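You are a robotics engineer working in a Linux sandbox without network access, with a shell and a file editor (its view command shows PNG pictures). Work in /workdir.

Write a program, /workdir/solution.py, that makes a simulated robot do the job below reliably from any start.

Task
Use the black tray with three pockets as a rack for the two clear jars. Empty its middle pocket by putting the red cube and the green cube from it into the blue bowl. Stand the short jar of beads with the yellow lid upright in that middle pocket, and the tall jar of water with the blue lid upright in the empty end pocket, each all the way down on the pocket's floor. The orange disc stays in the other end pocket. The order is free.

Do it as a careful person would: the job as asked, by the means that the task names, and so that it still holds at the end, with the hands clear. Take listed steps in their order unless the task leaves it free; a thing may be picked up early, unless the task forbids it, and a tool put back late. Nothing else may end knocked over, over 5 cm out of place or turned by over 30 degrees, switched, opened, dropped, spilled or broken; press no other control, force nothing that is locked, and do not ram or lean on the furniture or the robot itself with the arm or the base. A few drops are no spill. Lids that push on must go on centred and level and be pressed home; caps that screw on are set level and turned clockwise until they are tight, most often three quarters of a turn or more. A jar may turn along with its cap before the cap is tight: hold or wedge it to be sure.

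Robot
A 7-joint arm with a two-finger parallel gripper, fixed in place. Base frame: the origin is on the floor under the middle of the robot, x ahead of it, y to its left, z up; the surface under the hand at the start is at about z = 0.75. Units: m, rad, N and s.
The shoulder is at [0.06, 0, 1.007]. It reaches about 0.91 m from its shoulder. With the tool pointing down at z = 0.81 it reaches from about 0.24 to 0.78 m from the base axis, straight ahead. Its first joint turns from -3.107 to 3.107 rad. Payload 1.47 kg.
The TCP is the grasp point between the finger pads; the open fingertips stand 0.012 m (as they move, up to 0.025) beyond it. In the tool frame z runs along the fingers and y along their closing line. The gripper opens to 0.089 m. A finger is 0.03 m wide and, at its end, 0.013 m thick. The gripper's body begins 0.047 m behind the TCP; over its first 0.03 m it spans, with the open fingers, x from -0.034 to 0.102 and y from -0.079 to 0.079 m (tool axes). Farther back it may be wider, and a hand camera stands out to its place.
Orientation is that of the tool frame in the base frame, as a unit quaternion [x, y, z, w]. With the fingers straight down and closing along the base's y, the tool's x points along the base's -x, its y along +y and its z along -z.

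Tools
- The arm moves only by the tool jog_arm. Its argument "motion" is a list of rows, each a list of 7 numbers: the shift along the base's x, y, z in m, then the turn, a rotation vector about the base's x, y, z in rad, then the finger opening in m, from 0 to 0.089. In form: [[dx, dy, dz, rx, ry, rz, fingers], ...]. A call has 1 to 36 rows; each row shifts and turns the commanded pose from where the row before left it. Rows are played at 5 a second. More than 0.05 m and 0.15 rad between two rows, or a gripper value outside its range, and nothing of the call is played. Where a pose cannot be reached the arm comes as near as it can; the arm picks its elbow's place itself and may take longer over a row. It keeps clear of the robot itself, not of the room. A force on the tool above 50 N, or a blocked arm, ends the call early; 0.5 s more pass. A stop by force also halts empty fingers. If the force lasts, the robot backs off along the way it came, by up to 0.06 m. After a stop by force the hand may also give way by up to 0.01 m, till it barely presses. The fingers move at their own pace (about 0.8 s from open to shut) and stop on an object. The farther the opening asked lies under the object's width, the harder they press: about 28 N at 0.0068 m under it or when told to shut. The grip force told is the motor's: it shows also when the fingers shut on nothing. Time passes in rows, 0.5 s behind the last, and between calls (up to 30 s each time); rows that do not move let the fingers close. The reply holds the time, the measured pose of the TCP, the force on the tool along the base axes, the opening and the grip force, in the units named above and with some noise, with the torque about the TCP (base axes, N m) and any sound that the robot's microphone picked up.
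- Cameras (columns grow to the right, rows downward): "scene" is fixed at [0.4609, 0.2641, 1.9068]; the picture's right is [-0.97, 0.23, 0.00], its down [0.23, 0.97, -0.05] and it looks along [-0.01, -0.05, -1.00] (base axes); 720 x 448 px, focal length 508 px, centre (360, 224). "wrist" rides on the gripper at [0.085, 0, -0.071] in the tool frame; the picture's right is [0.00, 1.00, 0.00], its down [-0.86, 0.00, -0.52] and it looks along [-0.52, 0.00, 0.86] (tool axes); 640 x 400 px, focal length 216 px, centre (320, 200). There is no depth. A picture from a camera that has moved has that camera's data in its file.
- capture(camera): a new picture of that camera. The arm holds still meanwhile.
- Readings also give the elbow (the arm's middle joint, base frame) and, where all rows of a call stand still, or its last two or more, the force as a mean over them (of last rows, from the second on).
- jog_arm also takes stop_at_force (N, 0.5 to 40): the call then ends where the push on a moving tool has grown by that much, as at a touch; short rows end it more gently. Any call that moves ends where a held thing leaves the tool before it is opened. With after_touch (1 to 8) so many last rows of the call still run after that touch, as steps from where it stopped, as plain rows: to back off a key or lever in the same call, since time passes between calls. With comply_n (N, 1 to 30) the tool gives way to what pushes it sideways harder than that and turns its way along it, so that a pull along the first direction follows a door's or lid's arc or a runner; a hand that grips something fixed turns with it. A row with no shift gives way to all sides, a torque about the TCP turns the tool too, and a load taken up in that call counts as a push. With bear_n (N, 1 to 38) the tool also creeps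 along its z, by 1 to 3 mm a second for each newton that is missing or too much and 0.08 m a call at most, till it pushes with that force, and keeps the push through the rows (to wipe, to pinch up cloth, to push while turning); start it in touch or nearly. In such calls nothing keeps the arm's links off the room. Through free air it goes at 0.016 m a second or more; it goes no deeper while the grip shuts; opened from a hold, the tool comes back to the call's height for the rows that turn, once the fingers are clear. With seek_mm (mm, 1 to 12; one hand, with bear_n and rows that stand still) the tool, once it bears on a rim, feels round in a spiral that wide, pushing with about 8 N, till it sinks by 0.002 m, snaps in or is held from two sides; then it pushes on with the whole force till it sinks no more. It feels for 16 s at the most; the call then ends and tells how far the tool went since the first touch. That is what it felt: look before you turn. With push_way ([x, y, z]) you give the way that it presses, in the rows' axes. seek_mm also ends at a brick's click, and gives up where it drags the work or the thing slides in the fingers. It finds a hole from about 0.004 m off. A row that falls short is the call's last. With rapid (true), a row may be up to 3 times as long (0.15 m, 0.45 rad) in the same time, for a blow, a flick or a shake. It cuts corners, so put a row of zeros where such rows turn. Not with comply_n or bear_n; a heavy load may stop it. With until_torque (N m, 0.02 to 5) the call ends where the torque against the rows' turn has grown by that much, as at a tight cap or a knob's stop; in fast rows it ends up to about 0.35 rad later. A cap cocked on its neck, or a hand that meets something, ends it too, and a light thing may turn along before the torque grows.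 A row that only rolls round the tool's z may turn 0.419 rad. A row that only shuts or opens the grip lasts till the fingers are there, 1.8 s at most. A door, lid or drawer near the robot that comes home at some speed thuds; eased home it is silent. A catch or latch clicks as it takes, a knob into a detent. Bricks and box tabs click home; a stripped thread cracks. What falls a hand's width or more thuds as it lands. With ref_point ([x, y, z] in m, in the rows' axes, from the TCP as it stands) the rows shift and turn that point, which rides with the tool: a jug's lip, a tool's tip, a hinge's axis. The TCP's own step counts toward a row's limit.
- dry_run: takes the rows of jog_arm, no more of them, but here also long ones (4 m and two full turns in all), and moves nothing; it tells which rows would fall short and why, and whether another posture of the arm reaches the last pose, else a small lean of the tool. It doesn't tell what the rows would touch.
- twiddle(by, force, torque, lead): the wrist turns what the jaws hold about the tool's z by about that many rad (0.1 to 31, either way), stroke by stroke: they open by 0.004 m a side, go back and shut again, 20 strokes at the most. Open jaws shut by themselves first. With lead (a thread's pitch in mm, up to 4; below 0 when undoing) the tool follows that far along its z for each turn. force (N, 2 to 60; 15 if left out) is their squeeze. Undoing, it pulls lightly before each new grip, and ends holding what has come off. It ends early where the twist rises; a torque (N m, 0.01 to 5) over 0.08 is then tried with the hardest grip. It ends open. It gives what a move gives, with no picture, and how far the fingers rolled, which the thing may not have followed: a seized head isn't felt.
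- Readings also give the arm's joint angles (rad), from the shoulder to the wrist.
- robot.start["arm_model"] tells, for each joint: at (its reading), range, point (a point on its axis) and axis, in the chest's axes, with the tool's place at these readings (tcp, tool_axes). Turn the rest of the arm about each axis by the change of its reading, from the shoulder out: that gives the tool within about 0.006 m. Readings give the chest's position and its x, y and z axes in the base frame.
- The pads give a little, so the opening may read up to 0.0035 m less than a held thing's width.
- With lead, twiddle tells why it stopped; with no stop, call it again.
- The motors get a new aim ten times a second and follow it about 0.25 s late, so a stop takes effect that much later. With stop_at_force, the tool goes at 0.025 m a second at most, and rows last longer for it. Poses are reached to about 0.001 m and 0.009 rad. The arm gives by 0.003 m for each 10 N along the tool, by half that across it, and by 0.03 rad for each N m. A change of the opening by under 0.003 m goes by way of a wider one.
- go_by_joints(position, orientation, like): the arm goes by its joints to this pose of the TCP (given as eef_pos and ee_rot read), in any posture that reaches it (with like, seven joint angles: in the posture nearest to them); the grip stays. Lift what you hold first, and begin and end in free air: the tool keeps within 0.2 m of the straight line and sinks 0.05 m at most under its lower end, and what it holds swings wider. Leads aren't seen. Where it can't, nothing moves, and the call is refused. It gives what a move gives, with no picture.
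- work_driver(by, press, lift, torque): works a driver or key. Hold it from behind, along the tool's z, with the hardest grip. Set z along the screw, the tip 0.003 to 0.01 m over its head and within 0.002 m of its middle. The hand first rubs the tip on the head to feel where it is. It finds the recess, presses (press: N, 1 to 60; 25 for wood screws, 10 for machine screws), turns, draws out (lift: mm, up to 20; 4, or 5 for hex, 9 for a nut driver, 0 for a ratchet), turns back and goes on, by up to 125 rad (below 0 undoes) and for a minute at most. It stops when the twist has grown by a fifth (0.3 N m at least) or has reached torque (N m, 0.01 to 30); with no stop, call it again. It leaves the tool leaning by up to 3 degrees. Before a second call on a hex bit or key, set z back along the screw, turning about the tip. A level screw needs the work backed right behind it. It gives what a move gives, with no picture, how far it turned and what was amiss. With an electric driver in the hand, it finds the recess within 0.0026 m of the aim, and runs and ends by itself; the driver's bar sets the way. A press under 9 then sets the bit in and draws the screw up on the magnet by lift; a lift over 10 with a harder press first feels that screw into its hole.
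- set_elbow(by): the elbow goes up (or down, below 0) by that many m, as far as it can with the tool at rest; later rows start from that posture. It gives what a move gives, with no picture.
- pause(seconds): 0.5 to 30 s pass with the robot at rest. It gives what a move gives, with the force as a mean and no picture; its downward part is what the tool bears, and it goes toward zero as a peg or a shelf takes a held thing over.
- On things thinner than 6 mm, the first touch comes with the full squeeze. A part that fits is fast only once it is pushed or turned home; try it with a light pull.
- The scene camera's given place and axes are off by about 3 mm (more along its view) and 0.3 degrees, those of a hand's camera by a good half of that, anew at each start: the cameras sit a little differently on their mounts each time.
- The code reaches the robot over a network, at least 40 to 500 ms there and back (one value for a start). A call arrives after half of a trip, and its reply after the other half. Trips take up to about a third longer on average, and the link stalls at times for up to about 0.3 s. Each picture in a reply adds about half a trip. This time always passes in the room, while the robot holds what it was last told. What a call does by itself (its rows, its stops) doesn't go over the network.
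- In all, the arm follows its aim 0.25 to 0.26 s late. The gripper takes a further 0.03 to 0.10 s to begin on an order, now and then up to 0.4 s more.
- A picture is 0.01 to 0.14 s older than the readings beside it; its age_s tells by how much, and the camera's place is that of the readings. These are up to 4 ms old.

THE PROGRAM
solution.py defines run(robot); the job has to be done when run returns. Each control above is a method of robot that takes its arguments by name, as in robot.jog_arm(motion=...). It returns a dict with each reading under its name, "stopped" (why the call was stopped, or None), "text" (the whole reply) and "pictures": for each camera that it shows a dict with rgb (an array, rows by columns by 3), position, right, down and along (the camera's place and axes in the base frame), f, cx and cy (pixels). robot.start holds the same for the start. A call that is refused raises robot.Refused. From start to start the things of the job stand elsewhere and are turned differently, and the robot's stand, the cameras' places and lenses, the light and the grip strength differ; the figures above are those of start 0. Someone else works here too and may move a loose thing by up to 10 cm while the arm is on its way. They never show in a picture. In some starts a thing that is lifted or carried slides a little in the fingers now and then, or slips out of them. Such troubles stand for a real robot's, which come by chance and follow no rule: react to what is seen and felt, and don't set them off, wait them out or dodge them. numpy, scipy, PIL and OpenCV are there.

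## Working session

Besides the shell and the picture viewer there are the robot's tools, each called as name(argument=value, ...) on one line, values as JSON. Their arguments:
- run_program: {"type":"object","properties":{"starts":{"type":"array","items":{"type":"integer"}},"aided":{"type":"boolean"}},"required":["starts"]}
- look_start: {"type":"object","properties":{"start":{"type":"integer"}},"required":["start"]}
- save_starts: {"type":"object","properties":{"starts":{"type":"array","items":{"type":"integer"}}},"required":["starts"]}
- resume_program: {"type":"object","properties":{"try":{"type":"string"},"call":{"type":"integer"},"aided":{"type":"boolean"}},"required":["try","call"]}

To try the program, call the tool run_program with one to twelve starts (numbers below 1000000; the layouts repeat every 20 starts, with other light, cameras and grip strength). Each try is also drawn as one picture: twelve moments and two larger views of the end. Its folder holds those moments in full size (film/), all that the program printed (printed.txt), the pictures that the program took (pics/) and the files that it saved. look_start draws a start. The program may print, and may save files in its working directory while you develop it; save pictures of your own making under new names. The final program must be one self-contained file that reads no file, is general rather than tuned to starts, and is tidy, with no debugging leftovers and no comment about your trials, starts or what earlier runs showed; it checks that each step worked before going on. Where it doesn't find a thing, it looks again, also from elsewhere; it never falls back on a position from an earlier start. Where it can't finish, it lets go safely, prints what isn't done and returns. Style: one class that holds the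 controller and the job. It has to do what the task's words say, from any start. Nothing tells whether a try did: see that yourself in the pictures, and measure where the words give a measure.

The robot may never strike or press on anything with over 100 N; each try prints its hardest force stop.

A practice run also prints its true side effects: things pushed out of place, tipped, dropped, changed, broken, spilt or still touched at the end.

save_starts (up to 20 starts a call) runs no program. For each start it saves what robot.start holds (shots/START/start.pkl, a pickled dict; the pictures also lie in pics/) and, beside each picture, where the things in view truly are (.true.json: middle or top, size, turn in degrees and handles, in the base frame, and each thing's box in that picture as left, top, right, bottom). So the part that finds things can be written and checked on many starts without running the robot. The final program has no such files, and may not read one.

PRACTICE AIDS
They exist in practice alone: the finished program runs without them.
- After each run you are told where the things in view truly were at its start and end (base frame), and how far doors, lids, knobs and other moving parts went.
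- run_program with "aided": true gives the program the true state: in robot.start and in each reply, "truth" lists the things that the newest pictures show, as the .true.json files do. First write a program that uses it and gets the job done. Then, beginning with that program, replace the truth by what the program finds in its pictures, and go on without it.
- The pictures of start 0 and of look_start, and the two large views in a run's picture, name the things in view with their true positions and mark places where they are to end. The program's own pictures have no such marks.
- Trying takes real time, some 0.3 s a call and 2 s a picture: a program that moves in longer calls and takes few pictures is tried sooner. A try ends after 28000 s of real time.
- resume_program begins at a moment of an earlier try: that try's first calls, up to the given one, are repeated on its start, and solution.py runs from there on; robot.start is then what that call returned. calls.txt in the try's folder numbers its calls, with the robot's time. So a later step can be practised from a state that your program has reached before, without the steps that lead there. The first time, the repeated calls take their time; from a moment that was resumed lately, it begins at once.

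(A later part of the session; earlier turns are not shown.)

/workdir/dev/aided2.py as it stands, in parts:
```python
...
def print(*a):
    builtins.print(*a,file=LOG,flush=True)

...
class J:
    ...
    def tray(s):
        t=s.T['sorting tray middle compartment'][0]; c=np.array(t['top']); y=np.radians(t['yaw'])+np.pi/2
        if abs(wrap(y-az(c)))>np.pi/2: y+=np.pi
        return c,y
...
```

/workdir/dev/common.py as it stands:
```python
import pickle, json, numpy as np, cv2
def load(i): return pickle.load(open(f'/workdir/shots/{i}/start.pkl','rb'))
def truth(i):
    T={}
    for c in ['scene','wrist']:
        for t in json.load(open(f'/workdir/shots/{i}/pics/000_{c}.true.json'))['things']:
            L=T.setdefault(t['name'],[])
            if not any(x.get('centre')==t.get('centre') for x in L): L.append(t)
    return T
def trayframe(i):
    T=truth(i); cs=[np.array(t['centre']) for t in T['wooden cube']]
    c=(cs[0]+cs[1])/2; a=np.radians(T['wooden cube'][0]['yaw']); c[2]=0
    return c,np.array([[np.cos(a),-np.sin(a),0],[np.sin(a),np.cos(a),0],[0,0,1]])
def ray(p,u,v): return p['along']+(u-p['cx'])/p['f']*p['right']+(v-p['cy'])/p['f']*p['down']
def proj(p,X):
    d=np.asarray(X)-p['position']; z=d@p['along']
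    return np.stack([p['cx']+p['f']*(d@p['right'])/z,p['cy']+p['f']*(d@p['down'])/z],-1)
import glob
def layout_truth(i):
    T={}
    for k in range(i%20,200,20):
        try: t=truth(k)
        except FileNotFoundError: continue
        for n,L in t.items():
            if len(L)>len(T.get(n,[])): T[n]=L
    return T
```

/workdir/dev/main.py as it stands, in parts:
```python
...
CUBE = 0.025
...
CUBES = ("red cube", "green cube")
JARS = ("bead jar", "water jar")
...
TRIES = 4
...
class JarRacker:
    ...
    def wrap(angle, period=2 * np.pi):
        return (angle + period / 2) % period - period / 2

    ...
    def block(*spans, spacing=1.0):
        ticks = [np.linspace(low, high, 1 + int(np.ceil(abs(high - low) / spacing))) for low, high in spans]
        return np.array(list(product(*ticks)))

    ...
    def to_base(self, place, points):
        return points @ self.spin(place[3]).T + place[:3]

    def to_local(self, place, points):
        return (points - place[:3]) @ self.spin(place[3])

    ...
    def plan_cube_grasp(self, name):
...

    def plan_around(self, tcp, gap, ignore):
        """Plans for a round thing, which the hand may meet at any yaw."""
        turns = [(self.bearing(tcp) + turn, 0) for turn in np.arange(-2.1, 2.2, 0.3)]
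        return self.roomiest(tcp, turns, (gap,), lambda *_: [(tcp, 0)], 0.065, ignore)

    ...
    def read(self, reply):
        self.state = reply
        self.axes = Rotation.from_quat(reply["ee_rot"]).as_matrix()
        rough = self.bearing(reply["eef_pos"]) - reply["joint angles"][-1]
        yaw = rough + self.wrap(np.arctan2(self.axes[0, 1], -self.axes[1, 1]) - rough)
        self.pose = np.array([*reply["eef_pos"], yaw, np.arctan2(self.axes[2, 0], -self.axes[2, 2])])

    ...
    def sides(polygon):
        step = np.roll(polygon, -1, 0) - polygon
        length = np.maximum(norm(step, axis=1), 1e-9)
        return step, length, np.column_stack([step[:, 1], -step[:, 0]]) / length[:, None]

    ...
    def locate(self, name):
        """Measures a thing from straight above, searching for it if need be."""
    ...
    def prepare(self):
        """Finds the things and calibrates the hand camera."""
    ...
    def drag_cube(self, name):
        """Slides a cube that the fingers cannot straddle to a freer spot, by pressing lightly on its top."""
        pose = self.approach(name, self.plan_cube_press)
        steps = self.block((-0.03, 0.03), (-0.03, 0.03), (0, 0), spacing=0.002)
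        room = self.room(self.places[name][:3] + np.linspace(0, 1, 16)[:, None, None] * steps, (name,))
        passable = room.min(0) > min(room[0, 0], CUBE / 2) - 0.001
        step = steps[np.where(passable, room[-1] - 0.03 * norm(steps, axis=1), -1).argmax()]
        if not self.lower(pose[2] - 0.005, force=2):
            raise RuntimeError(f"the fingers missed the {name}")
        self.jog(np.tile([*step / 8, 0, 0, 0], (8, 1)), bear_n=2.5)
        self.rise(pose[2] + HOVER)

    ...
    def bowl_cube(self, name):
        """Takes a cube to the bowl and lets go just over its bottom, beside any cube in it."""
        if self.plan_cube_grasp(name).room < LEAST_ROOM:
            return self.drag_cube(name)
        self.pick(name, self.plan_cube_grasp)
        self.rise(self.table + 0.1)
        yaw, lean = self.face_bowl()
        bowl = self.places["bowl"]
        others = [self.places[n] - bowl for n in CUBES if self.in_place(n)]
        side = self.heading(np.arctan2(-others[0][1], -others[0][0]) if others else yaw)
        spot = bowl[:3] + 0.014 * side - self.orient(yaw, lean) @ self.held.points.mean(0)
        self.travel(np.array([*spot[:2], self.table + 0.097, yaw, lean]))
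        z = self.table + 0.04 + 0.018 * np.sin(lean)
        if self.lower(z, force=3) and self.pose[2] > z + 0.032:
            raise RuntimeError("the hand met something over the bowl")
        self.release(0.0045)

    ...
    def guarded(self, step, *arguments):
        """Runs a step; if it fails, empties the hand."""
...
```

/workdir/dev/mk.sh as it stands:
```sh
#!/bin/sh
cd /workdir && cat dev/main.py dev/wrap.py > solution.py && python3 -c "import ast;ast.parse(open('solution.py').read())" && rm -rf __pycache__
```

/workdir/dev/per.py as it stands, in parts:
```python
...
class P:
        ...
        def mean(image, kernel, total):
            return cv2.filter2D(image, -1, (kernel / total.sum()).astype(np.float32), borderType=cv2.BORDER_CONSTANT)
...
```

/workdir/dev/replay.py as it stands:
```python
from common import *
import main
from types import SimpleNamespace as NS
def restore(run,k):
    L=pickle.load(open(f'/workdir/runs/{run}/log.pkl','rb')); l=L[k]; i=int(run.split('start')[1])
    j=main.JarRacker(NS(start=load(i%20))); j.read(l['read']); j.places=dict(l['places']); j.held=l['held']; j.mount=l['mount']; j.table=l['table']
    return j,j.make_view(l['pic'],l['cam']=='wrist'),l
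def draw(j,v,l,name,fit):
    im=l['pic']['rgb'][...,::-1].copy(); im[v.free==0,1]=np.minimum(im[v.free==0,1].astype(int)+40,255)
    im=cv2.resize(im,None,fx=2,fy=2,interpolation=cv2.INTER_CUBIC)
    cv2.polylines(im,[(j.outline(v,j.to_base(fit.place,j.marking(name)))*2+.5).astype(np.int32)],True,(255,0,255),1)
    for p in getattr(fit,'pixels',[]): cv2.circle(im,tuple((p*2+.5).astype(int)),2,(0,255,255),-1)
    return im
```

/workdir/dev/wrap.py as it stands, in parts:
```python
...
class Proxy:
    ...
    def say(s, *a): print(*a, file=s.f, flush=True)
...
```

```bash
cd /workdir && python3 - <<'EOF'
s=open('dev/main.py').read()
def rep(a,b,n=1):
    global s
    assert s.count(a)==n,(a,s.count(a))
    s=s.replace(a,b)
rep('''        steps = self.block((-0.03, 0.03), (-0.03, 0.03), (0, 0), spacing=0.002)
        room = self.room(self.places[name][:3] + np.linspace(0, 1, 16)[:, None, None] * steps, (name,))
        passable = room.min(0) > min(room[0, 0], CUBE / 2) - 0.001
        step = steps[np.where(passable, room[-1] - 0.03 * norm(steps, axis=1), -1).argmax()]
        if not self.lower''','''        step = self.plan_cube_slide(name)
        if not self.lower''')
rep('''    def plan_around(self''','''    def plan_cube_slide(self, name):
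        """The level shift that takes a cube to the freest spot nearby."""
        steps = self.block((-0.03, 0.03), (-0.03, 0.03), (0, 0), spacing=0.002)
        room = self.room(self.places[name][:3] + np.linspace(0, 1, 16)[:, None, None] * steps, (name,))
        passable = room.min(0) > min(room[0, 0], CUBE / 2) - 0.001
        return steps[np.where(passable, room[-1] - 0.03 * norm(steps, axis=1), -1).argmax()]

    def plan_around(self''')
open('dev/main.py','w').write(s)
EOF
cat > dev/test_drag.py <<'EOF'

# ---- drag test ----
class DragTest(Traced):
    force=None
    def plan_cube_slide(s,name):
        if s.force is None: st=super().plan_cube_slide(name)
        else: st=s.to_base(s.places['tray'],np.array([*s.force,0]))-s.places[name][:3]; st[2]=0
        s.robot.say('   slide',st.round(4)); return st
    def work(s):
        s.prepare(); rng=np.random.default_rng(int(abs(s.robot.start['eef_pos'][0])*1e4))
        for name in CUBES:
            s.locate(name)
            v=s.to_local(s.places['tray'],s.places[name][:3])[1]
            s.force=(rng.choice([-1,1])*rng.uniform(.014,.021),np.sign(v)*rng.uniform(.022,.03)); s.robot.say('FORCE',s.force)
            s.guarded(s.drag_cube,name); s.force=None
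        for name in CUBES*TRIES:
            if name not in s.done: s.guarded(s.attempt,name)
        s.done|=set(JARS)
def run(robot):
    P = Proxy(robot); j = P.job = DragTest(P)
    try: j.guarded(j.work)
    except Exception: traceback.print_exc(); P.say(traceback.format_exc())
    finally:
        P.say('END', j.done, time.process_time()); pickle.dump(P.log, open('log.pkl', 'wb'))
EOF
cat dev/main.py dev/wrap.py dev/test_drag.py > solution.py
```

```text
(no output)
```

run_program(starts=[76,61,74], aided=true)

```text
start 76: the program ran to its end; ended at 254 s after 119 calls; force stops 0; side effects: none; picture: runs/012_start76/film.png
truly, at the start (base frame, m): wooden cube middle [0.525, 0.242, 0.766], turned -45.0 degrees; sample bowl middle [0.556, 0.635, 0.773], turned -24.0 degrees; wooden cube middle [0.493, 0.211, 0.766], turned -45.0 degrees; bead jar middle [0.174, 0.426, 0.796], turned -151.0 degrees; sorting tray middle compartment top [0.509, 0.226, 0.753], turned -45.0 degrees; water jar middle [0.738, 0.03, 0.824], turned -130.0 degrees; sorting tray right compartment top [0.561, 0.174, 0.753], turned -45.0 degrees; water jar lid middle [0.738, 0.03, 0.894], turned -130.0 degrees
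truly, at the end (base frame, m): wooden cube middle [0.564, 0.646, 0.769], turned -28.0 degrees; sample bowl middle [0.556, 0.635, 0.773], turned -24.0 degrees; wooden cube middle [0.515, 0.234, 0.766], turned -44.0 degrees; bead jar middle [0.174, 0.426, 0.796], turned -151.0 degrees; sorting tray middle compartment top [0.509, 0.227, 0.753], turned -45.0 degrees; water jar middle [0.738, 0.03, 0.824], turned -130.0 degrees; sorting tray right compartment top [0.56, 0.175, 0.753], turned -45.0 degrees; black sorting tray middle [0.509, 0.227, 0.766], turned -45.0 degrees; disc piece middle [0.457, 0.279, 0.756], turned -45.0 degrees; sponge middle [0.636, 0.396, 0.766]; water jar lid middle [0.738, 0.03, 0.894], turned -130.0 degrees; trainer mains plug middle [0.747, 0.314, 0.795], turned -45.0 degrees; bead jar lid middle [0.174, 0.426, 0.839], turned -151.0 degrees; cleaning cloth middle [0.401, 0.602, 0.763]
truly, parts that move: left latch lever turns from 0 (shut) to 110 (open) degrees: -0 at the start, -0 to -0 on the way, -0 at the end; left latch loop turns from 0 (shut) to 170 (open) degrees: 0 at the start, 0 to 0 on the way, 0 at the end; spray bottle trigger turns from 0 (shut) to 20 (open) degrees: -0 at the start, -0 to -0 on the way, -0 at the end; top right parts cabinet drawer slides from 0 (shut) to 125 (open) mm: 0 at the start, 0 to 0 on the way, 0 at the end; middle middle parts cabinet drawer slides from 0 (shut) to 125 (open) mm: 0 at the start, 0 to 0 on the way, 0 at the end; middle right parts cabinet drawer slides from 0 (shut) to 125 (open) mm: 0 at the start, 0 to 0 on the way, 0 at the end; bottom middle parts cabinet drawer slides from 0 (shut) to 125 (open) mm: 0 at the start, 0 to 0 on the way, 0 at the end; bottom right parts cabinet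 drawer slides from 0 (shut) to 125 (open) mm: 0 at the start, 0 to 0 on the way, 0 at the end
Trouble: the hand met something on its way to the green cube.

start 61: the program ran to its end; ended at 237 s after 134 calls; force stops 0; side effects: none; picture: runs/012_start61/film.png
truly, at the start (base frame, m): wooden cube middle [0.312, 0.383, 0.766], turned -45.0 degrees; sample bowl middle [0.472, 0.685, 0.773], turned 140.0 degrees; wooden cube middle [0.281, 0.352, 0.766], turned -45.0 degrees; bead jar middle [0.122, 0.443, 0.796], turned 105.0 degrees; sorting tray middle compartment top [0.297, 0.368, 0.753], turned -45.0 degrees; water jar middle [0.617, 0.096, 0.824], turned 117.0 degrees; sorting tray right compartment top [0.349, 0.315, 0.753], turned -45.0 degrees; bead jar lid middle [0.122, 0.443, 0.839], turned 105.0 degrees; black sorting tray middle [0.297, 0.368, 0.766], turned -45.0 degrees; disc piece middle [0.245, 0.42, 0.756], turned -45.0 degrees; sponge middle [0.424, 0.538, 0.766]; trainer mains plug middle [0.534, 0.456, 0.795], turned -45.0 degrees
truly, at the end (base frame, m): wooden cube middle [0.299, 0.374, 0.766], turned -45.0 degrees; sample bowl middle [0.472, 0.685, 0.773], turned 140.0 degrees; wooden cube middle [0.478, 0.694, 0.769], turned -33.0 degrees; bead jar middle [0.122, 0.443, 0.796], turned 105.0 degrees; sorting tray middle compartment top [0.292, 0.367, 0.753], turned -45.0 degrees; water jar middle [0.617, 0.096, 0.824], turned 117.0 degrees; sorting tray right compartment top [0.344, 0.315, 0.753], turned -45.0 degrees; black sorting tray middle [0.292, 0.367, 0.766], turned -45.0 degrees; disc piece middle [0.241, 0.42, 0.756], turned -45.0 degrees; bead jar lid middle [0.122, 0.443, 0.839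], turned 105.0 degrees; sponge middle [0.424, 0.538, 0.766]; trainer mains plug middle [0.534, 0.456, 0.795], turned -45.0 degrees; water jar lid middle [0.617, 0.096, 0.894], turned 117.0 degrees
truly, parts that move: left latch lever turns from 0 (shut) to 110 (open) degrees: -0 at the start, -0 to -0 on the way, -0 at the end; left latch loop turns from 0 (shut) to 170 (open) degrees: 0 at the start, 0 to 0 on the way, 0 at the end; ribbon cable turns from -70 (shut) to 70 (open) degrees: 0 at the start, 0 to 0 on the way, 0 at the end; carrying handle turns from 0 (shut) to 90 (open) degrees: -0 at the start, -0 to -0 on the way, -0 at the end; top right parts cabinet drawer slides from 0 (shut) to 125 (open) mm: 0 at the start, 0 to 0 on the way, 0 at the end; middle right parts cabinet drawer slides from 0 (shut) to 125 (open) mm: 0 at the start, 0 to 0 on the way, 0 at the end; top middle parts cabinet drawer slides from 0 (shut) to 125 (open) mm: 0 at the start, 0 to 0 on the way, 0 at the end; bottom right parts cabinet drawer slides from 0 (shut) to 125 (open) mm: 0 at the start, 0 to 0 on the way, 0 at the end

start 74: the program ran to its end; ended at 224 s after 116 calls; force stops 0; side effects: none; picture: runs/012_start74/film.png
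truly, at the start (base frame, m): wooden cube middle [0.489, 0.207, 0.766], turned -45.0 degrees; sample bowl middle [0.492, 0.485, 0.773], turned 64.0 degrees; wooden cube middle [0.458, 0.176, 0.766], turned -45.0 degrees; bead jar middle [0.26, 0.318, 0.796], turned 89.0 degrees; sorting tray middle compartment top [0.474, 0.191, 0.753], turned -45.0 degrees; water jar middle [0.536, -0.025, 0.824], turned 91.0 degrees; sorting tray right compartment top [0.526, 0.139, 0.753], turned -45.0 degrees; bead jar lid middle [0.26, 0.318, 0.839], turned 89.0 degrees; water jar lid middle [0.536, -0.025, 0.894], turned 91.0 degrees; disc piece middle [0.422, 0.244, 0.756], turned -45.0 degrees; black sorting tray middle [0.474, 0.191, 0.766], turned -45.0 degrees
truly, at the end (base frame, m): wooden cube middle [0.503, 0.497, 0.769], turned -45.0 degrees; sample bowl middle [0.492, 0.485, 0.773], turned 64.0 degrees; wooden cube middle [0.483, 0.474, 0.769], turned -42.0 degrees; bead jar middle [0.26, 0.318, 0.796], turned 89.0 degrees; sorting tray middle compartment top [0.473, 0.192, 0.753], turned -45.0 degrees; water jar middle [0.536, -0.025, 0.824], turned 91.0 degrees; sorting tray right compartment top [0.525, 0.14, 0.753], turned -45.0 degrees; cleaning cloth middle [0.366, 0.566, 0.763]; sponge middle [0.601, 0.361, 0.766]; disc piece middle [0.421, 0.245, 0.756], turned -45.0 degrees; black sorting tray middle [0.473, 0.192, 0.766], turned -45.0 degrees; trainer mains plug middle [0.711, 0.279, 0.795], turned -45.0 degrees; spray bottle middle [0.466, 0.778, 0.885], turned -45.0 degrees; spray bottle trigger middle [0.44, 0.804, 0.975], turned to -0.0 degrees (shut 0.0, open 20.0)
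truly, parts that move: spray bottle trigger turns from 0 (shut) to 20 (open) degrees: -0 at the start, -0 to -0 on the way, -0 at the end
```

```bash
cd /workdir && cat > dev/showdrag.py <<'EOF'
import sys,re,numpy as np
L=open(f'/workdir/runs/{sys.argv[1]}/log.txt').read().splitlines()
on=False; tray=None
for l in L:
    m=re.search(r'see!? tray \[(.*?)\]',l)
    if m: tray=np.array(m.group(1).split(),float)
    if 'FORCE' in l: on=True
    if not on: continue
    m=re.search(r'see! (\w+) cube \[(.*?)\]',l)
    if m:
        p=np.array(m.group(2).split(),float); d=p[:2]-tray[:2]; c,s=np.cos(tray[3]),np.sin(tray[3])
        if np.hypot(*d)<.1: print('    see',m.group(1),np.round([1000*(c*d[0]+s*d[1]),1000*(-s*d[0]+c*d[1])],1),round((p[3]-tray[3]+np.pi/4)%(np.pi/2)-np.pi/4,2),round(p[2],4))
    elif re.search('FORCE|ATTEMPT|TROUBLE|slide|drag_cube|lower<pick|grasp<pick|MOVED black',l) and 'PIC' not in l and 'rise' not in l: print(re.sub(r' j \[[^]]*\]','',l)[:int(sys.argv[2]) if len(sys.argv)>2 else 170])
    elif 'plan' in l: last=l
    if 'lower<drag' in l or 'lower<pick' in l: print('    ',last.strip())
EOF
python3 dev/showdrag.py 012_start76 230; python3 dev/showdrag.py 012_start61 130
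```

```text
FORCE (np.float64(0.016859604527973037), np.float64(0.02792763315817418))
    see red [ 0.3 20.5] 0.0 0.7548
   slide [ 0.0162 -0.0065  0.    ]
31 shift<lower<drag_cube 2 t 71.8 [0.5244, 0.2423, 0.8034] F [0.3, 0.1, 0.8] g 0.0001 stopped in row 2: the force on the tool changed by as much a 
     plan {'score': 0.0029, 'room': 0.0084, 'pose': [0.523, 0.2417, 0.8041, 0.7854, 0.0], 'gap': 0.0}
32 drag_cube<traced<guarded 8 t 74.3 [0.5399, 0.2355, 0.8032] F [-0.8, 0.1, 2.6] g 0.0001  
    see green [  0.8 -21.9] -0.0 0.7548
FORCE (np.float64(0.0186210764323732), np.float64(-0.02482939966899698))
    see green [  0.6 -23.5] 0.01 0.7548
   slide [ 0.0114 -0.014   0.    ]
41 shift<lower<drag_cube 2 t 90.9 [0.4916, 0.2107, 0.8032] F [-0.5, -0.2, 0.3] g 0.0 stopped in row 2: the force on the tool changed by as much a 
     plan {'score': 0.0029, 'room': 0.0064, 'pose': [0.492, 0.2106, 0.8041, 0.7917, 0.0], 'gap': 0.0}
42 drag_cube<traced<guarded 8 t 93.4 [0.5028, 0.1973, 0.8031] F [-0.4, 0.6, 2.7] g 0.0  
ATTEMPT red cube
    see red [16.7 28.4] 0.01 0.7548
    see red [16.5 27.4] 0.0 0.7548
   slide [-0.024  0.006  0.   ]
51 shift<lower<drag_cube 2 t 114.5 [0.5367, 0.2352, 0.8035] F [-0.9, 0.5, 0.3] g 0.0001 stopped in row 2: the force on the tool changed by as much a 
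     plan {'score': 0.0028, 'room': 0.0033, 'pose': [0.5369, 0.235, 0.8041, 0.7898, 0.0], 'gap': 0.0}
52 drag_cube<bowl_cube<attempt 8 t 117.0 [0.5126, 0.2409, 0.8034] F [0.4, -1.2, 2.8] g 0.0001  
    see red [-4.8 15.7] 0.01 0.7548
ATTEMPT green cube
    see green [ 18.3 -24.1] 0.01 0.7548
    see green [ 17.9 -24.8] -0.01 0.7548
   slide [-0.002  0.008  0.   ]
63 shift<lower<drag_cube 2 t 140.6 [0.5033, 0.1975, 0.8032] F [0.2, 0.6, 1.3] g 0.0 stopped in row 2: the force on the tool changed by as much a 
     plan {'score': 0.0029, 'room': 0.0038, 'pose': [0.503, 0.1972, 0.8041, 0.7752, 0.0], 'gap': 0.0}
64 drag_cube<bowl_cube<attempt 8 t 143.1 [0.5018, 0.2049, 0.8032] F [-0.5, -0.5, 3.5] g 0.0  
    see green [ 11.5 -19.4] -0.0 0.7548
ATTEMPT red cube
    see red [-4.2 15.1] 0.0 0.7548
    see red [-4.4 14.6] 0.0 0.7548
75 shift<lower<pick 2 t 164.8 [0.5149, 0.2407, 0.7853] F [0.3, -0.4, 0.3] g 0.0298  
     plan {'score': 0.0018, 'room': 0.0025, 'pose': [0.5153, 0.2409, 0.7857, 0.7896, 0.0], 'gap': 0.03}
76 set_fingers<grasp<pick 1 t 166.1 [0.5145, 0.2406, 0.785] F [-0.2, 0.0, 0.5] g 0.0247  
ATTEMPT green cube
    see green [ 10.9 -19.5] 0.0 0.7548
    see green [ 10.9 -20.7] 0.0 0.7548
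   slide [0.    0.016 0.   ]
94 shift<lower<drag_cube 2 t 204.9 [0.5008, 0.2049, 0.8034] F [-0.4, -0.6, 1.7] g 0.0003 stopped in row 2: the force on the tool changed by as much a 
     plan {'score': 0.0029, 'room': 0.009, 'pose': [0.5008, 0.2056, 0.8041, 0.7919, 0.0], 'gap': 0.0}
95 drag_cube<bowl_cube<attempt 8 t 207.6 [0.5006, 0.221, 0.8032] F [0.4, -1.6, 2.8] g 0.0003  
    see green [-0.1 -8.6] 0.0 0.7548
ATTEMPT green cube
    see green [-0.  -9.3] 0.0 0.7548
    see green [ -0.4 -10.3] -0.01 0.7548
106 shift<lower<pick 2 t 225.5 [0.501, 0.2209, 0.8032] F [-0.3, -0.4, 1.7] g 0.0345 stopped in row 2: the force on the tool changed by as much a 
     plan {'score': 0.0026, 'room': 0.0045, 'pose': [0.5001, 0.2211, 0.7857, 0.7797, 0.0], 'gap': 0.034}
TROUBLE the hand met something on its way to the green cube
ATTEMPT green cube
    see green [18.1 17.8] 0.02 0.7548
    see green [17.2 16.5] 0.01 0.7548
   slide [-0.018  0.006  0.   ]
114 shift<lower<drag_cube 2 t 245.3 [0.5309, 0.2278, 0.8033] F [0.6, -0.1, 0.1] g 0.0 stopped in row 2: the force on the tool changed by as much a 
     plan {'score': 0.0029, 'room': 0.0044, 'pose': [0.5312, 0.2275, 0.8041, 0.8002, 0.0], 'gap': 0.0}
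115 drag_cube<bowl_cube<attempt 8 t 247.8 [0.5136, 0.2342, 0.8033] F [0.2, -0.9, 2.0] g 0.0  
    see green [-0.   9.5] 0.02 0.7548
FORCE (np.float64(0.018716619219954236), np.float64(0.023344009929881775))
    see red [ 0.7 21.8] -0.0 0.7546
   slide [ 0.013  -0.0142  0.    ]
31 shift<lower<drag_cube 2 t 57.4 [0.3123, 0.3816, 0.8032] F [1.0, -0.5, 4.0] g 0.0 stopped in row 2: the force on the tool change
     plan {'score': 0.0029, 'room': 0.0052, 'pose': [0.312, 0.3829, 0.8039, 0.7829, 0.0], 'gap': 0.0}
32 drag_cube<traced<guarded 8 t 59.6 [0.3247, 0.3666, 0.8033] F [0.4, -0.5, 0.5] g 0.0  
    see green [ -0.9 -20.2] -0.0 0.7546
FORCE (np.float64(-0.015656632857677617), np.float64(-0.029497839638490137))
    see green [  0.7 -21.9] 0.0 0.7546
   slide [-0.0169  0.0041  0.    ]
41 shift<lower<drag_cube 2 t 72.4 [0.279, 0.3527, 0.8034] F [-0.2, 0.8, 1.1] g 0.0 stopped in row 2: the force on the tool changed
     plan {'score': 0.0029, 'room': 0.009, 'pose': [0.2807, 0.3521, 0.8039, 0.7872, 0.0], 'gap': 0.0}
42 drag_cube<traced<guarded 8 t 74.6 [0.263, 0.3566, 0.8033] F [0.4, 0.3, 2.6] g 0.0  
ATTEMPT red cube
    see red [16.8 18.9] 0.01 0.7546
    see red [19.6 20.8] -0.0 0.7546
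   slide [-0.014  0.004  0.   ]
51 shift<lower<drag_cube 2 t 91.5 [0.3216, 0.3671, 0.8033] F [-0.1, -0.3, 1.3] g 0.0 stopped in row 2: the force on the tool chang
     plan {'score': 0.003, 'room': 0.0037, 'pose': [0.3209, 0.3675, 0.8039, 0.7909, 0.0], 'gap': 0.0}
52 drag_cube<bowl_cube<attempt 8 t 93.7 [0.3092, 0.3711, 0.8032] F [0.4, -0.6, 1.8] g 0.0  
    see red [ 8.4 18.1] 0.0 0.7546
ATTEMPT green cube
    see green [-11.7 -28.2] 0.01 0.7546
    see green [-11.4 -28.4] 0.01 0.7546
   slide [0.008 0.002 0.   ]
63 shift<lower<drag_cube 2 t 112.9 [0.2678, 0.359, 0.8032] F [0.0, -0.7, 0.6] g 0.0001 stopped in row 2: the force on the tool cha
     plan {'score': 0.0028, 'room': 0.0039, 'pose': [0.2645, 0.3567, 0.8039, 0.7988, 0.0], 'gap': 0.0}
64 drag_cube<bowl_cube<attempt 8 t 115.1 [0.2746, 0.3606, 0.8035] F [-0.7, 0.0, 3.2] g 0.0001  
    see green [ -9.8 -20.8] 0.01 0.7546
ATTEMPT red cube
    see red [ 9.8 15.2] 0.01 0.7546
    see red [ 8.9 16.1] 0.01 0.7546
   slide [0. 0. 0.]
75 shift<lower<drag_cube 2 t 134.1 [0.3101, 0.3718, 0.8034] F [0.9, -0.3, 0.8] g 0.0 stopped in row 2: the force on the tool chang
     plan {'score': 0.0029, 'room': 0.0105, 'pose': [0.3105, 0.3716, 0.8039, 0.8029, 0.0], 'gap': 0.0}
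76 drag_cube<bowl_cube<attempt 8 t 136.3 [0.311, 0.3721, 0.8033] F [-0.3, -1.0, 3.6] g 0.0  
    see red [ 8.2 19.9] 0.01 0.7546
ATTEMPT green cube
    see green [ -8.3 -22.1] -0.0 0.7546
    see green [ -8.8 -22.3] -0.0 0.7546
   slide [0.002 0.    0.   ]
87 shift<lower<drag_cube 2 t 155.2 [0.272, 0.3583, 0.8033] F [1.1, 0.4, 1.2] g 0.0001 stopped in row 2: the force on the tool chan
     plan {'score': 0.0029, 'room': 0.0087, 'pose': [0.2708, 0.3572, 0.8039, 0.7916, 0.0], 'gap': 0.0}
88 drag_cube<bowl_cube<attempt 8 t 157.3 [0.2748, 0.3584, 0.8033] F [-0.2, 0.3, 4.0] g 0.0001  
    see green [ -7.2 -18.6] 0.0 0.7546
ATTEMPT red cube
    see red [ 9.9 17.5] 0.0 0.7546
    see red [ 9.4 18.1] 0.01 0.7546
   slide [0. 0. 0.]
99 shift<lower<drag_cube 2 t 175.4 [0.3104, 0.3712, 0.8033] F [-0.5, -0.1, 1.4] g 0.0 stopped in row 2: the force on the tool chan
     plan {'score': 0.0029, 'room': 0.0091, 'pose': [0.3118, 0.3727, 0.8039, 0.8008, 0.0], 'gap': 0.0}
100 drag_cube<bowl_cube<attempt 8 t 177.6 [0.3108, 0.3714, 0.8033] F [-0.3, -0.1, 2.6] g 0.0  
    see red [ 8.7 21. ] -0.0 0.7546
ATTEMPT green cube
    see green [ -5.9 -19.8] -0.0 0.7546
    see green [ -6.  -19.8] 0.01 0.7546
111 shift<lower<pick 2 t 198.3 [0.2732, 0.3526, 0.7863] F [-0.9, 0.2, -0.1] g 0.0341  
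     plan {'score': 0.001, 'room': 0.0015, 'pose': [0.2767, 0.3547, 0.7855, 0.798, 0.0], 'gap': 0.034}
112 set_fingers<grasp<pick 1 t 199.5 [0.2736, 0.3526, 0.7865] F [0.6, 0.1, -0.3] g 0.025  
ATTEMPT red cube
    see red [ 8.6 18.5] 0.01 0.7546
    see red [ 9.6 18. ] 0.01 0.7546
   slide [-0.014 -0.002  0.   ]
129 shift<lower<drag_cube 2 t 230.6 [0.313, 0.3742, 0.8033] F [0.4, -0.7, 1.1] g 0.0 stopped in row 2: the force on the tool chang
     plan {'score': 0.0029, 'room': 0.0087, 'pose': [0.3109, 0.3736, 0.8039, 0.7985, 0.0], 'gap': 0.0}
130 drag_cube<bowl_cube<attempt 8 t 232.8 [0.2994, 0.373, 0.8032] F [0.8, -0.6, 2.2] g 0.0  
    see red [-0.2 11.2] 0.01 0.7546
```

```bash
cd /workdir && python3 - <<'EOF'
s=open('dev/main.py').read()
def rep(a,b,n=1):
    global s
    assert s.count(a)==n,(a,s.count(a))
    s=s.replace(a,b)
a=s.index('    def plan_cube_slide'); b=s.index('    def plan_around')
s=s[:a]+'''    def plan_cube_slide(self, name):
        """The level shift that brings a cube to where the fingers have room on two of its sides."""
        steps = self.block((-0.03, 0.03), (-0.03, 0.03), (0, 0), spacing=0.002)

        def room(x, y, shares=(1,)):
            patch = self.block((-x / 2, x / 2), (-y / 2, y / 2), (CUBE / 2, CUBE / 2), spacing=0.005)
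            patches = self.to_base(self.places[name], patch) + steps[:, None] * np.reshape(shares, (-1, 1, 1, 1))
            return self.room(patches, (name,)).min((0, 2))

        passable = room(CUBE, CUBE, np.linspace(0, 1, 6)) > np.minimum(room(CUBE, CUBE, (0,)), 0) - 0.001
        score = np.maximum(room(0.03, 0.06), room(0.06, 0.03)) + 0.1 * room(0, 0) - 0.03 * norm(steps, axis=1)
        return steps[np.where(passable, score, -1).argmax()]

'''+s[b:]
rep('''            return self.drag_cube(name)
''','''            self.drag_cube(name)
            self.locate(name)
''')
open('dev/main.py','w').write(s)
EOF
cat > /tmp/t.py <<'EOF'
import sys,time; sys.path.insert(0,'/workdir/dev')
from replay import *
j,v,l=restore('010_start63',15)
tray=j.places['tray']
rng=np.random.default_rng(1); T=[]
def rnd(k):
    yaw=rng.uniform(-np.pi/4,np.pi/4)*(k%2 or 0.15); h=0.0125*(abs(np.cos(yaw))+abs(np.sin(yaw)))
    u,v_=rng.uniform(-1,1)*(0.0355-h),rng.uniform(-1,1)*(0.045-h)
    return np.array([*j.to_base(tray,np.array([u,v_,0.0035])),tray[3]+yaw])
def loc(p): return (j.to_local(tray,p[:3])[:2]*1000).round(),round(p[3]-tray[3],2)
res=[]
for k in range(50):
    j.places['green cube']=np.array([*j.to_base(tray,np.array([0,-.022,0.0035])),tray[3]]) if k%3 else rnd(k//2)
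    j.places.pop('red cube',None)
    while True:
        r=rnd(k)
        if j.room(j.to_base(r,j.block((-.0125,.0125),(-.0125,.0125),(.01,.01),spacing=.003))).min()>0: break
    j.places['red cube']=r; start=[loc(j.places[n]) for n in main.CUBES]; log=''
    for name in main.CUBES*4:
        if name not in j.places: continue
        if j.plan_cube_grasp(name).room<.001:
            t=time.time(); st=j.plan_cube_slide(name); T.append(time.time()-t); j.places[name]=j.places[name]+(*st,0); log+='d'
            if j.plan_cube_grasp(name).room<.001: log+='x'; continue
        del j.places[name]; log+=name[0].upper()
    res.append(log)
    if 'x' in log: print(start,log)
print(res,np.mean(T))
EOF
python3 /tmp/t.py
```

```text
[(array([-13.,  27.]), np.float64(-0.35)), (array([8., 2.]), np.float64(0.73))] dxdGdR
[(array([-19.,  22.]), np.float64(-0.07)), (array([ 1., -2.]), np.float64(-0.72))] dxGdR
[(array([ 5., 17.]), np.float64(0.58)), (array([  0., -22.]), np.float64(0.0))] dxGR
[(array([-5., 28.]), np.float64(-0.05)), (array([8., 1.]), np.float64(0.2))] dxGdR
[(array([-8., 19.]), np.float64(0.78)), (array([  0., -22.]), np.float64(0.0))] dxGdR
[(array([-11.,  10.]), np.float64(-0.73)), (array([  0., -22.]), np.float64(0.0))] dxGR
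[(array([-15.,  25.]), np.float64(-0.75)), (array([  0., -22.]), np.float64(0.0))] dxGdR
[(array([11., 26.]), np.float64(0.7)), (array([  0., -22.]), np.float64(0.0))] dxGdR
[(array([  4., -26.]), np.float64(-0.52)), (array([-9., 13.]), np.float64(0.23))] dxdGdR
[(array([-12.,  14.]), np.float64(-0.75)), (array([  0., -22.]), np.float64(0.0))] dxGdR
['RdG', 'dRG', 'RG', 'dxdGdR', 'dRG', 'dRG', 'dxGdR', 'dRG', 'RG', 'dRdG', 'dRG', 'dxGR', 'dRG', 'dRG', 'dRG', 'RG', 'dRG', 'RG', 'dxGdR', 'dxGdR', 'dRG', 'RdG', 'dRG', 'dxGR', 'RdG', 'RG', 'dRG', 'RdG', 'dRG', 'dxGdR', 'dRG', 'RG', 'RG', 'RG', 'dRG', 'dRG', 'dRG', 'dxGdR', 'dRG', 'dxdGdR', 'dRG', 'dRG', 'dRdG', 'dRG', 'RG', 'dRdG', 'dRG', 'RG', 'dRG', 'dxGdR'] 0.4918021480992155
```

```bash
cd /workdir && cat dev/main.py dev/wrap.py dev/test_drag.py > solution.py
```

```text
(no output)
```

run_program(starts=[61,63], aided=true)

```text
start 61: the program ran to its end; ended at 174 s after 101 calls; force stops 0; side effects: none; picture: runs/013_start61/film.png
truly, at the start (base frame, m): wooden cube middle [0.312, 0.383, 0.766], turned -45.0 degrees; sample bowl middle [0.472, 0.685, 0.773], turned 140.0 degrees; wooden cube middle [0.281, 0.352, 0.766], turned -45.0 degrees; bead jar middle [0.122, 0.443, 0.796], turned 105.0 degrees; sorting tray middle compartment top [0.297, 0.368, 0.753], turned -45.0 degrees; water jar middle [0.617, 0.096, 0.824], turned 117.0 degrees; sorting tray right compartment top [0.349, 0.315, 0.753], turned -45.0 degrees; bead jar lid middle [0.122, 0.443, 0.839], turned 105.0 degrees; black sorting tray middle [0.297, 0.368, 0.766], turned -45.0 degrees; disc piece middle [0.245, 0.42, 0.756], turned -45.0 degrees; sponge middle [0.424, 0.538, 0.766]; trainer mains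 plug middle [0.534, 0.456, 0.795], turned -45.0 degrees
truly, at the end (base frame, m): wooden cube middle [0.476, 0.7, 0.769], turned -15.0 degrees; sample bowl middle [0.472, 0.685, 0.773], turned 140.0 degrees; wooden cube middle [0.469, 0.673, 0.769], turned -12.0 degrees; bead jar middle [0.122, 0.443, 0.796], turned 105.0 degrees; sorting tray middle compartment top [0.292, 0.366, 0.753], turned -45.0 degrees; water jar middle [0.617, 0.096, 0.824], turned 117.0 degrees; sorting tray right compartment top [0.344, 0.314, 0.753], turned -45.0 degrees; sponge middle [0.424, 0.538, 0.766]; trainer mains plug middle [0.534, 0.456, 0.795], turned -45.0 degrees; cleaning cloth middle [0.189, 0.743, 0.763]; disc piece middle [0.241, 0.419, 0.756], turned -45.0 degrees; spray bottle middle [0.29, 0.955, 0.885], turned -45.0 degrees; black sorting tray middle [0.292, 0.366, 0.766], turned -45.0 degrees; top right parts cabinet drawer middle [0.655, 0.956, 0.958], slid to 0.0 (shut 0.0, open 0.125); middle right parts cabinet drawer middle [0.655, 0.956, 0.871], slid to 0.0 (shut 0.0, open 0.125); bead jar lid middle [0.122, 0.443, 0.839], turned 105.0 degrees
truly, parts that move: left latch lever turns from 0 (shut) to 110 (open) degrees: -0 at the start, -0 to -0 on the way, -0 at the end; left latch loop turns from 0 (shut) to 170 (open) degrees: 0 at the start, 0 to 0 on the way, 0 at the end; ribbon cable turns from -70 (shut) to 70 (open) degrees: 0 at the start, 0 to 0 on the way, 0 at the end; carrying handle turns from 0 (shut) to 90 (open) degrees: -0 at the start, -0 to -0 on the way, -0 at the end; top right parts cabinet drawer slides from 0 (shut) to 125 (open) mm: 0 at the start, 0 to 0 on the way, 0 at the end; middle right parts cabinet drawer slides from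 0 (shut) to 125 (open) mm: 0 at the start, 0 to 0 on the way, 0 at the end; top middle parts cabinet drawer slides from 0 (shut) to 125 (open) mm: 0 at the start, 0 to 0 on the way, 0 at the end; bottom right parts cabinet drawer slides from 0 (shut) to 125 (open) mm: 0 at the start, 0 to 0 on the way, 0 at the end

start 63: the program ran to its end; ended at 191 s after 101 calls; force stops 0; side effects: none; picture: runs/013_start63/film.png
truly, at the start (base frame, m): wooden cube middle [0.56, 0.207, 0.766], turned -45.0 degrees; sample bowl middle [0.71, 0.501, 0.773], turned 54.0 degrees; wooden cube middle [0.529, 0.176, 0.766], turned -45.0 degrees; bead jar middle [0.29, 0.408, 0.796], turned -117.0 degrees; sorting tray middle compartment top [0.544, 0.191, 0.753], turned -45.0 degrees; water jar middle [0.73, 0.104, 0.824], turned 109.0 degrees; sorting tray right compartment top [0.596, 0.139, 0.753], turned -45.0 degrees; black sorting tray middle [0.544, 0.191, 0.766], turned -45.0 degrees; water jar lid middle [0.73, 0.104, 0.894], turned 109.0 degrees; disc piece middle [0.493, 0.244, 0.756], turned -45.0 degrees
truly, at the end (base frame, m): wooden cube middle [0.722, 0.51, 0.769], turned -54.0 degrees; sample bowl middle [0.71, 0.501, 0.773], turned 54.0 degrees; wooden cube middle [0.695, 0.498, 0.774], turned 36.0 degrees; bead jar middle [0.29, 0.408, 0.796], turned -117.0 degrees; sorting tray middle compartment top [0.545, 0.196, 0.753], turned -45.0 degrees; water jar middle [0.73, 0.104, 0.824], turned 109.0 degrees; sorting tray right compartment top [0.597, 0.144, 0.753], turned -45.0 degrees; sponge middle [0.672, 0.361, 0.766]; trainer mains plug middle [0.782, 0.279, 0.795], turned -45.0 degrees; cleaning cloth middle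 [0.437, 0.566, 0.763]; disc piece middle [0.493, 0.248, 0.756], turned -45.0 degrees; spray bottle middle [0.537, 0.778, 0.885], turned -45.0 degrees; black sorting tray middle [0.545, 0.196, 0.766], turned -45.0 degrees; water jar lid middle [0.73, 0.104, 0.894], turned 109.0 degrees; top right parts cabinet drawer middle [0.902, 0.779, 0.958], slid to 0.0 (shut 0.0, open 0.125); middle right parts cabinet drawer middle [0.902, 0.779, 0.871], slid to 0.0 (shut 0.0, open 0.125)
truly, parts that move: left latch loop turns from 0 (shut) to 170 (open) degrees: 0 at the start, 0 to 0 on the way, 0 at the end; top right parts cabinet drawer slides from 0 (shut) to 125 (open) mm: 0 at the start, 0 to 0 on the way, 0 at the end; middle right parts cabinet drawer slides from 0 (shut) to 125 (open) mm: 0 at the start, 0 to 0 on the way, 0 at the end; bottom right parts cabinet drawer slides from 0 (shut) to 125 (open) mm: 0 at the start, 0 to 0 on the way, 0 at the end; top middle parts cabinet drawer slides from 0 (shut) to 125 (open) mm: 0 at the start, 0 to 0 on the way, 0 at the end
```

```bash
cd /workdir && sh dev/mk.sh && cp dev/main.py dev/main_v3.py
```

```text
(no output)
```

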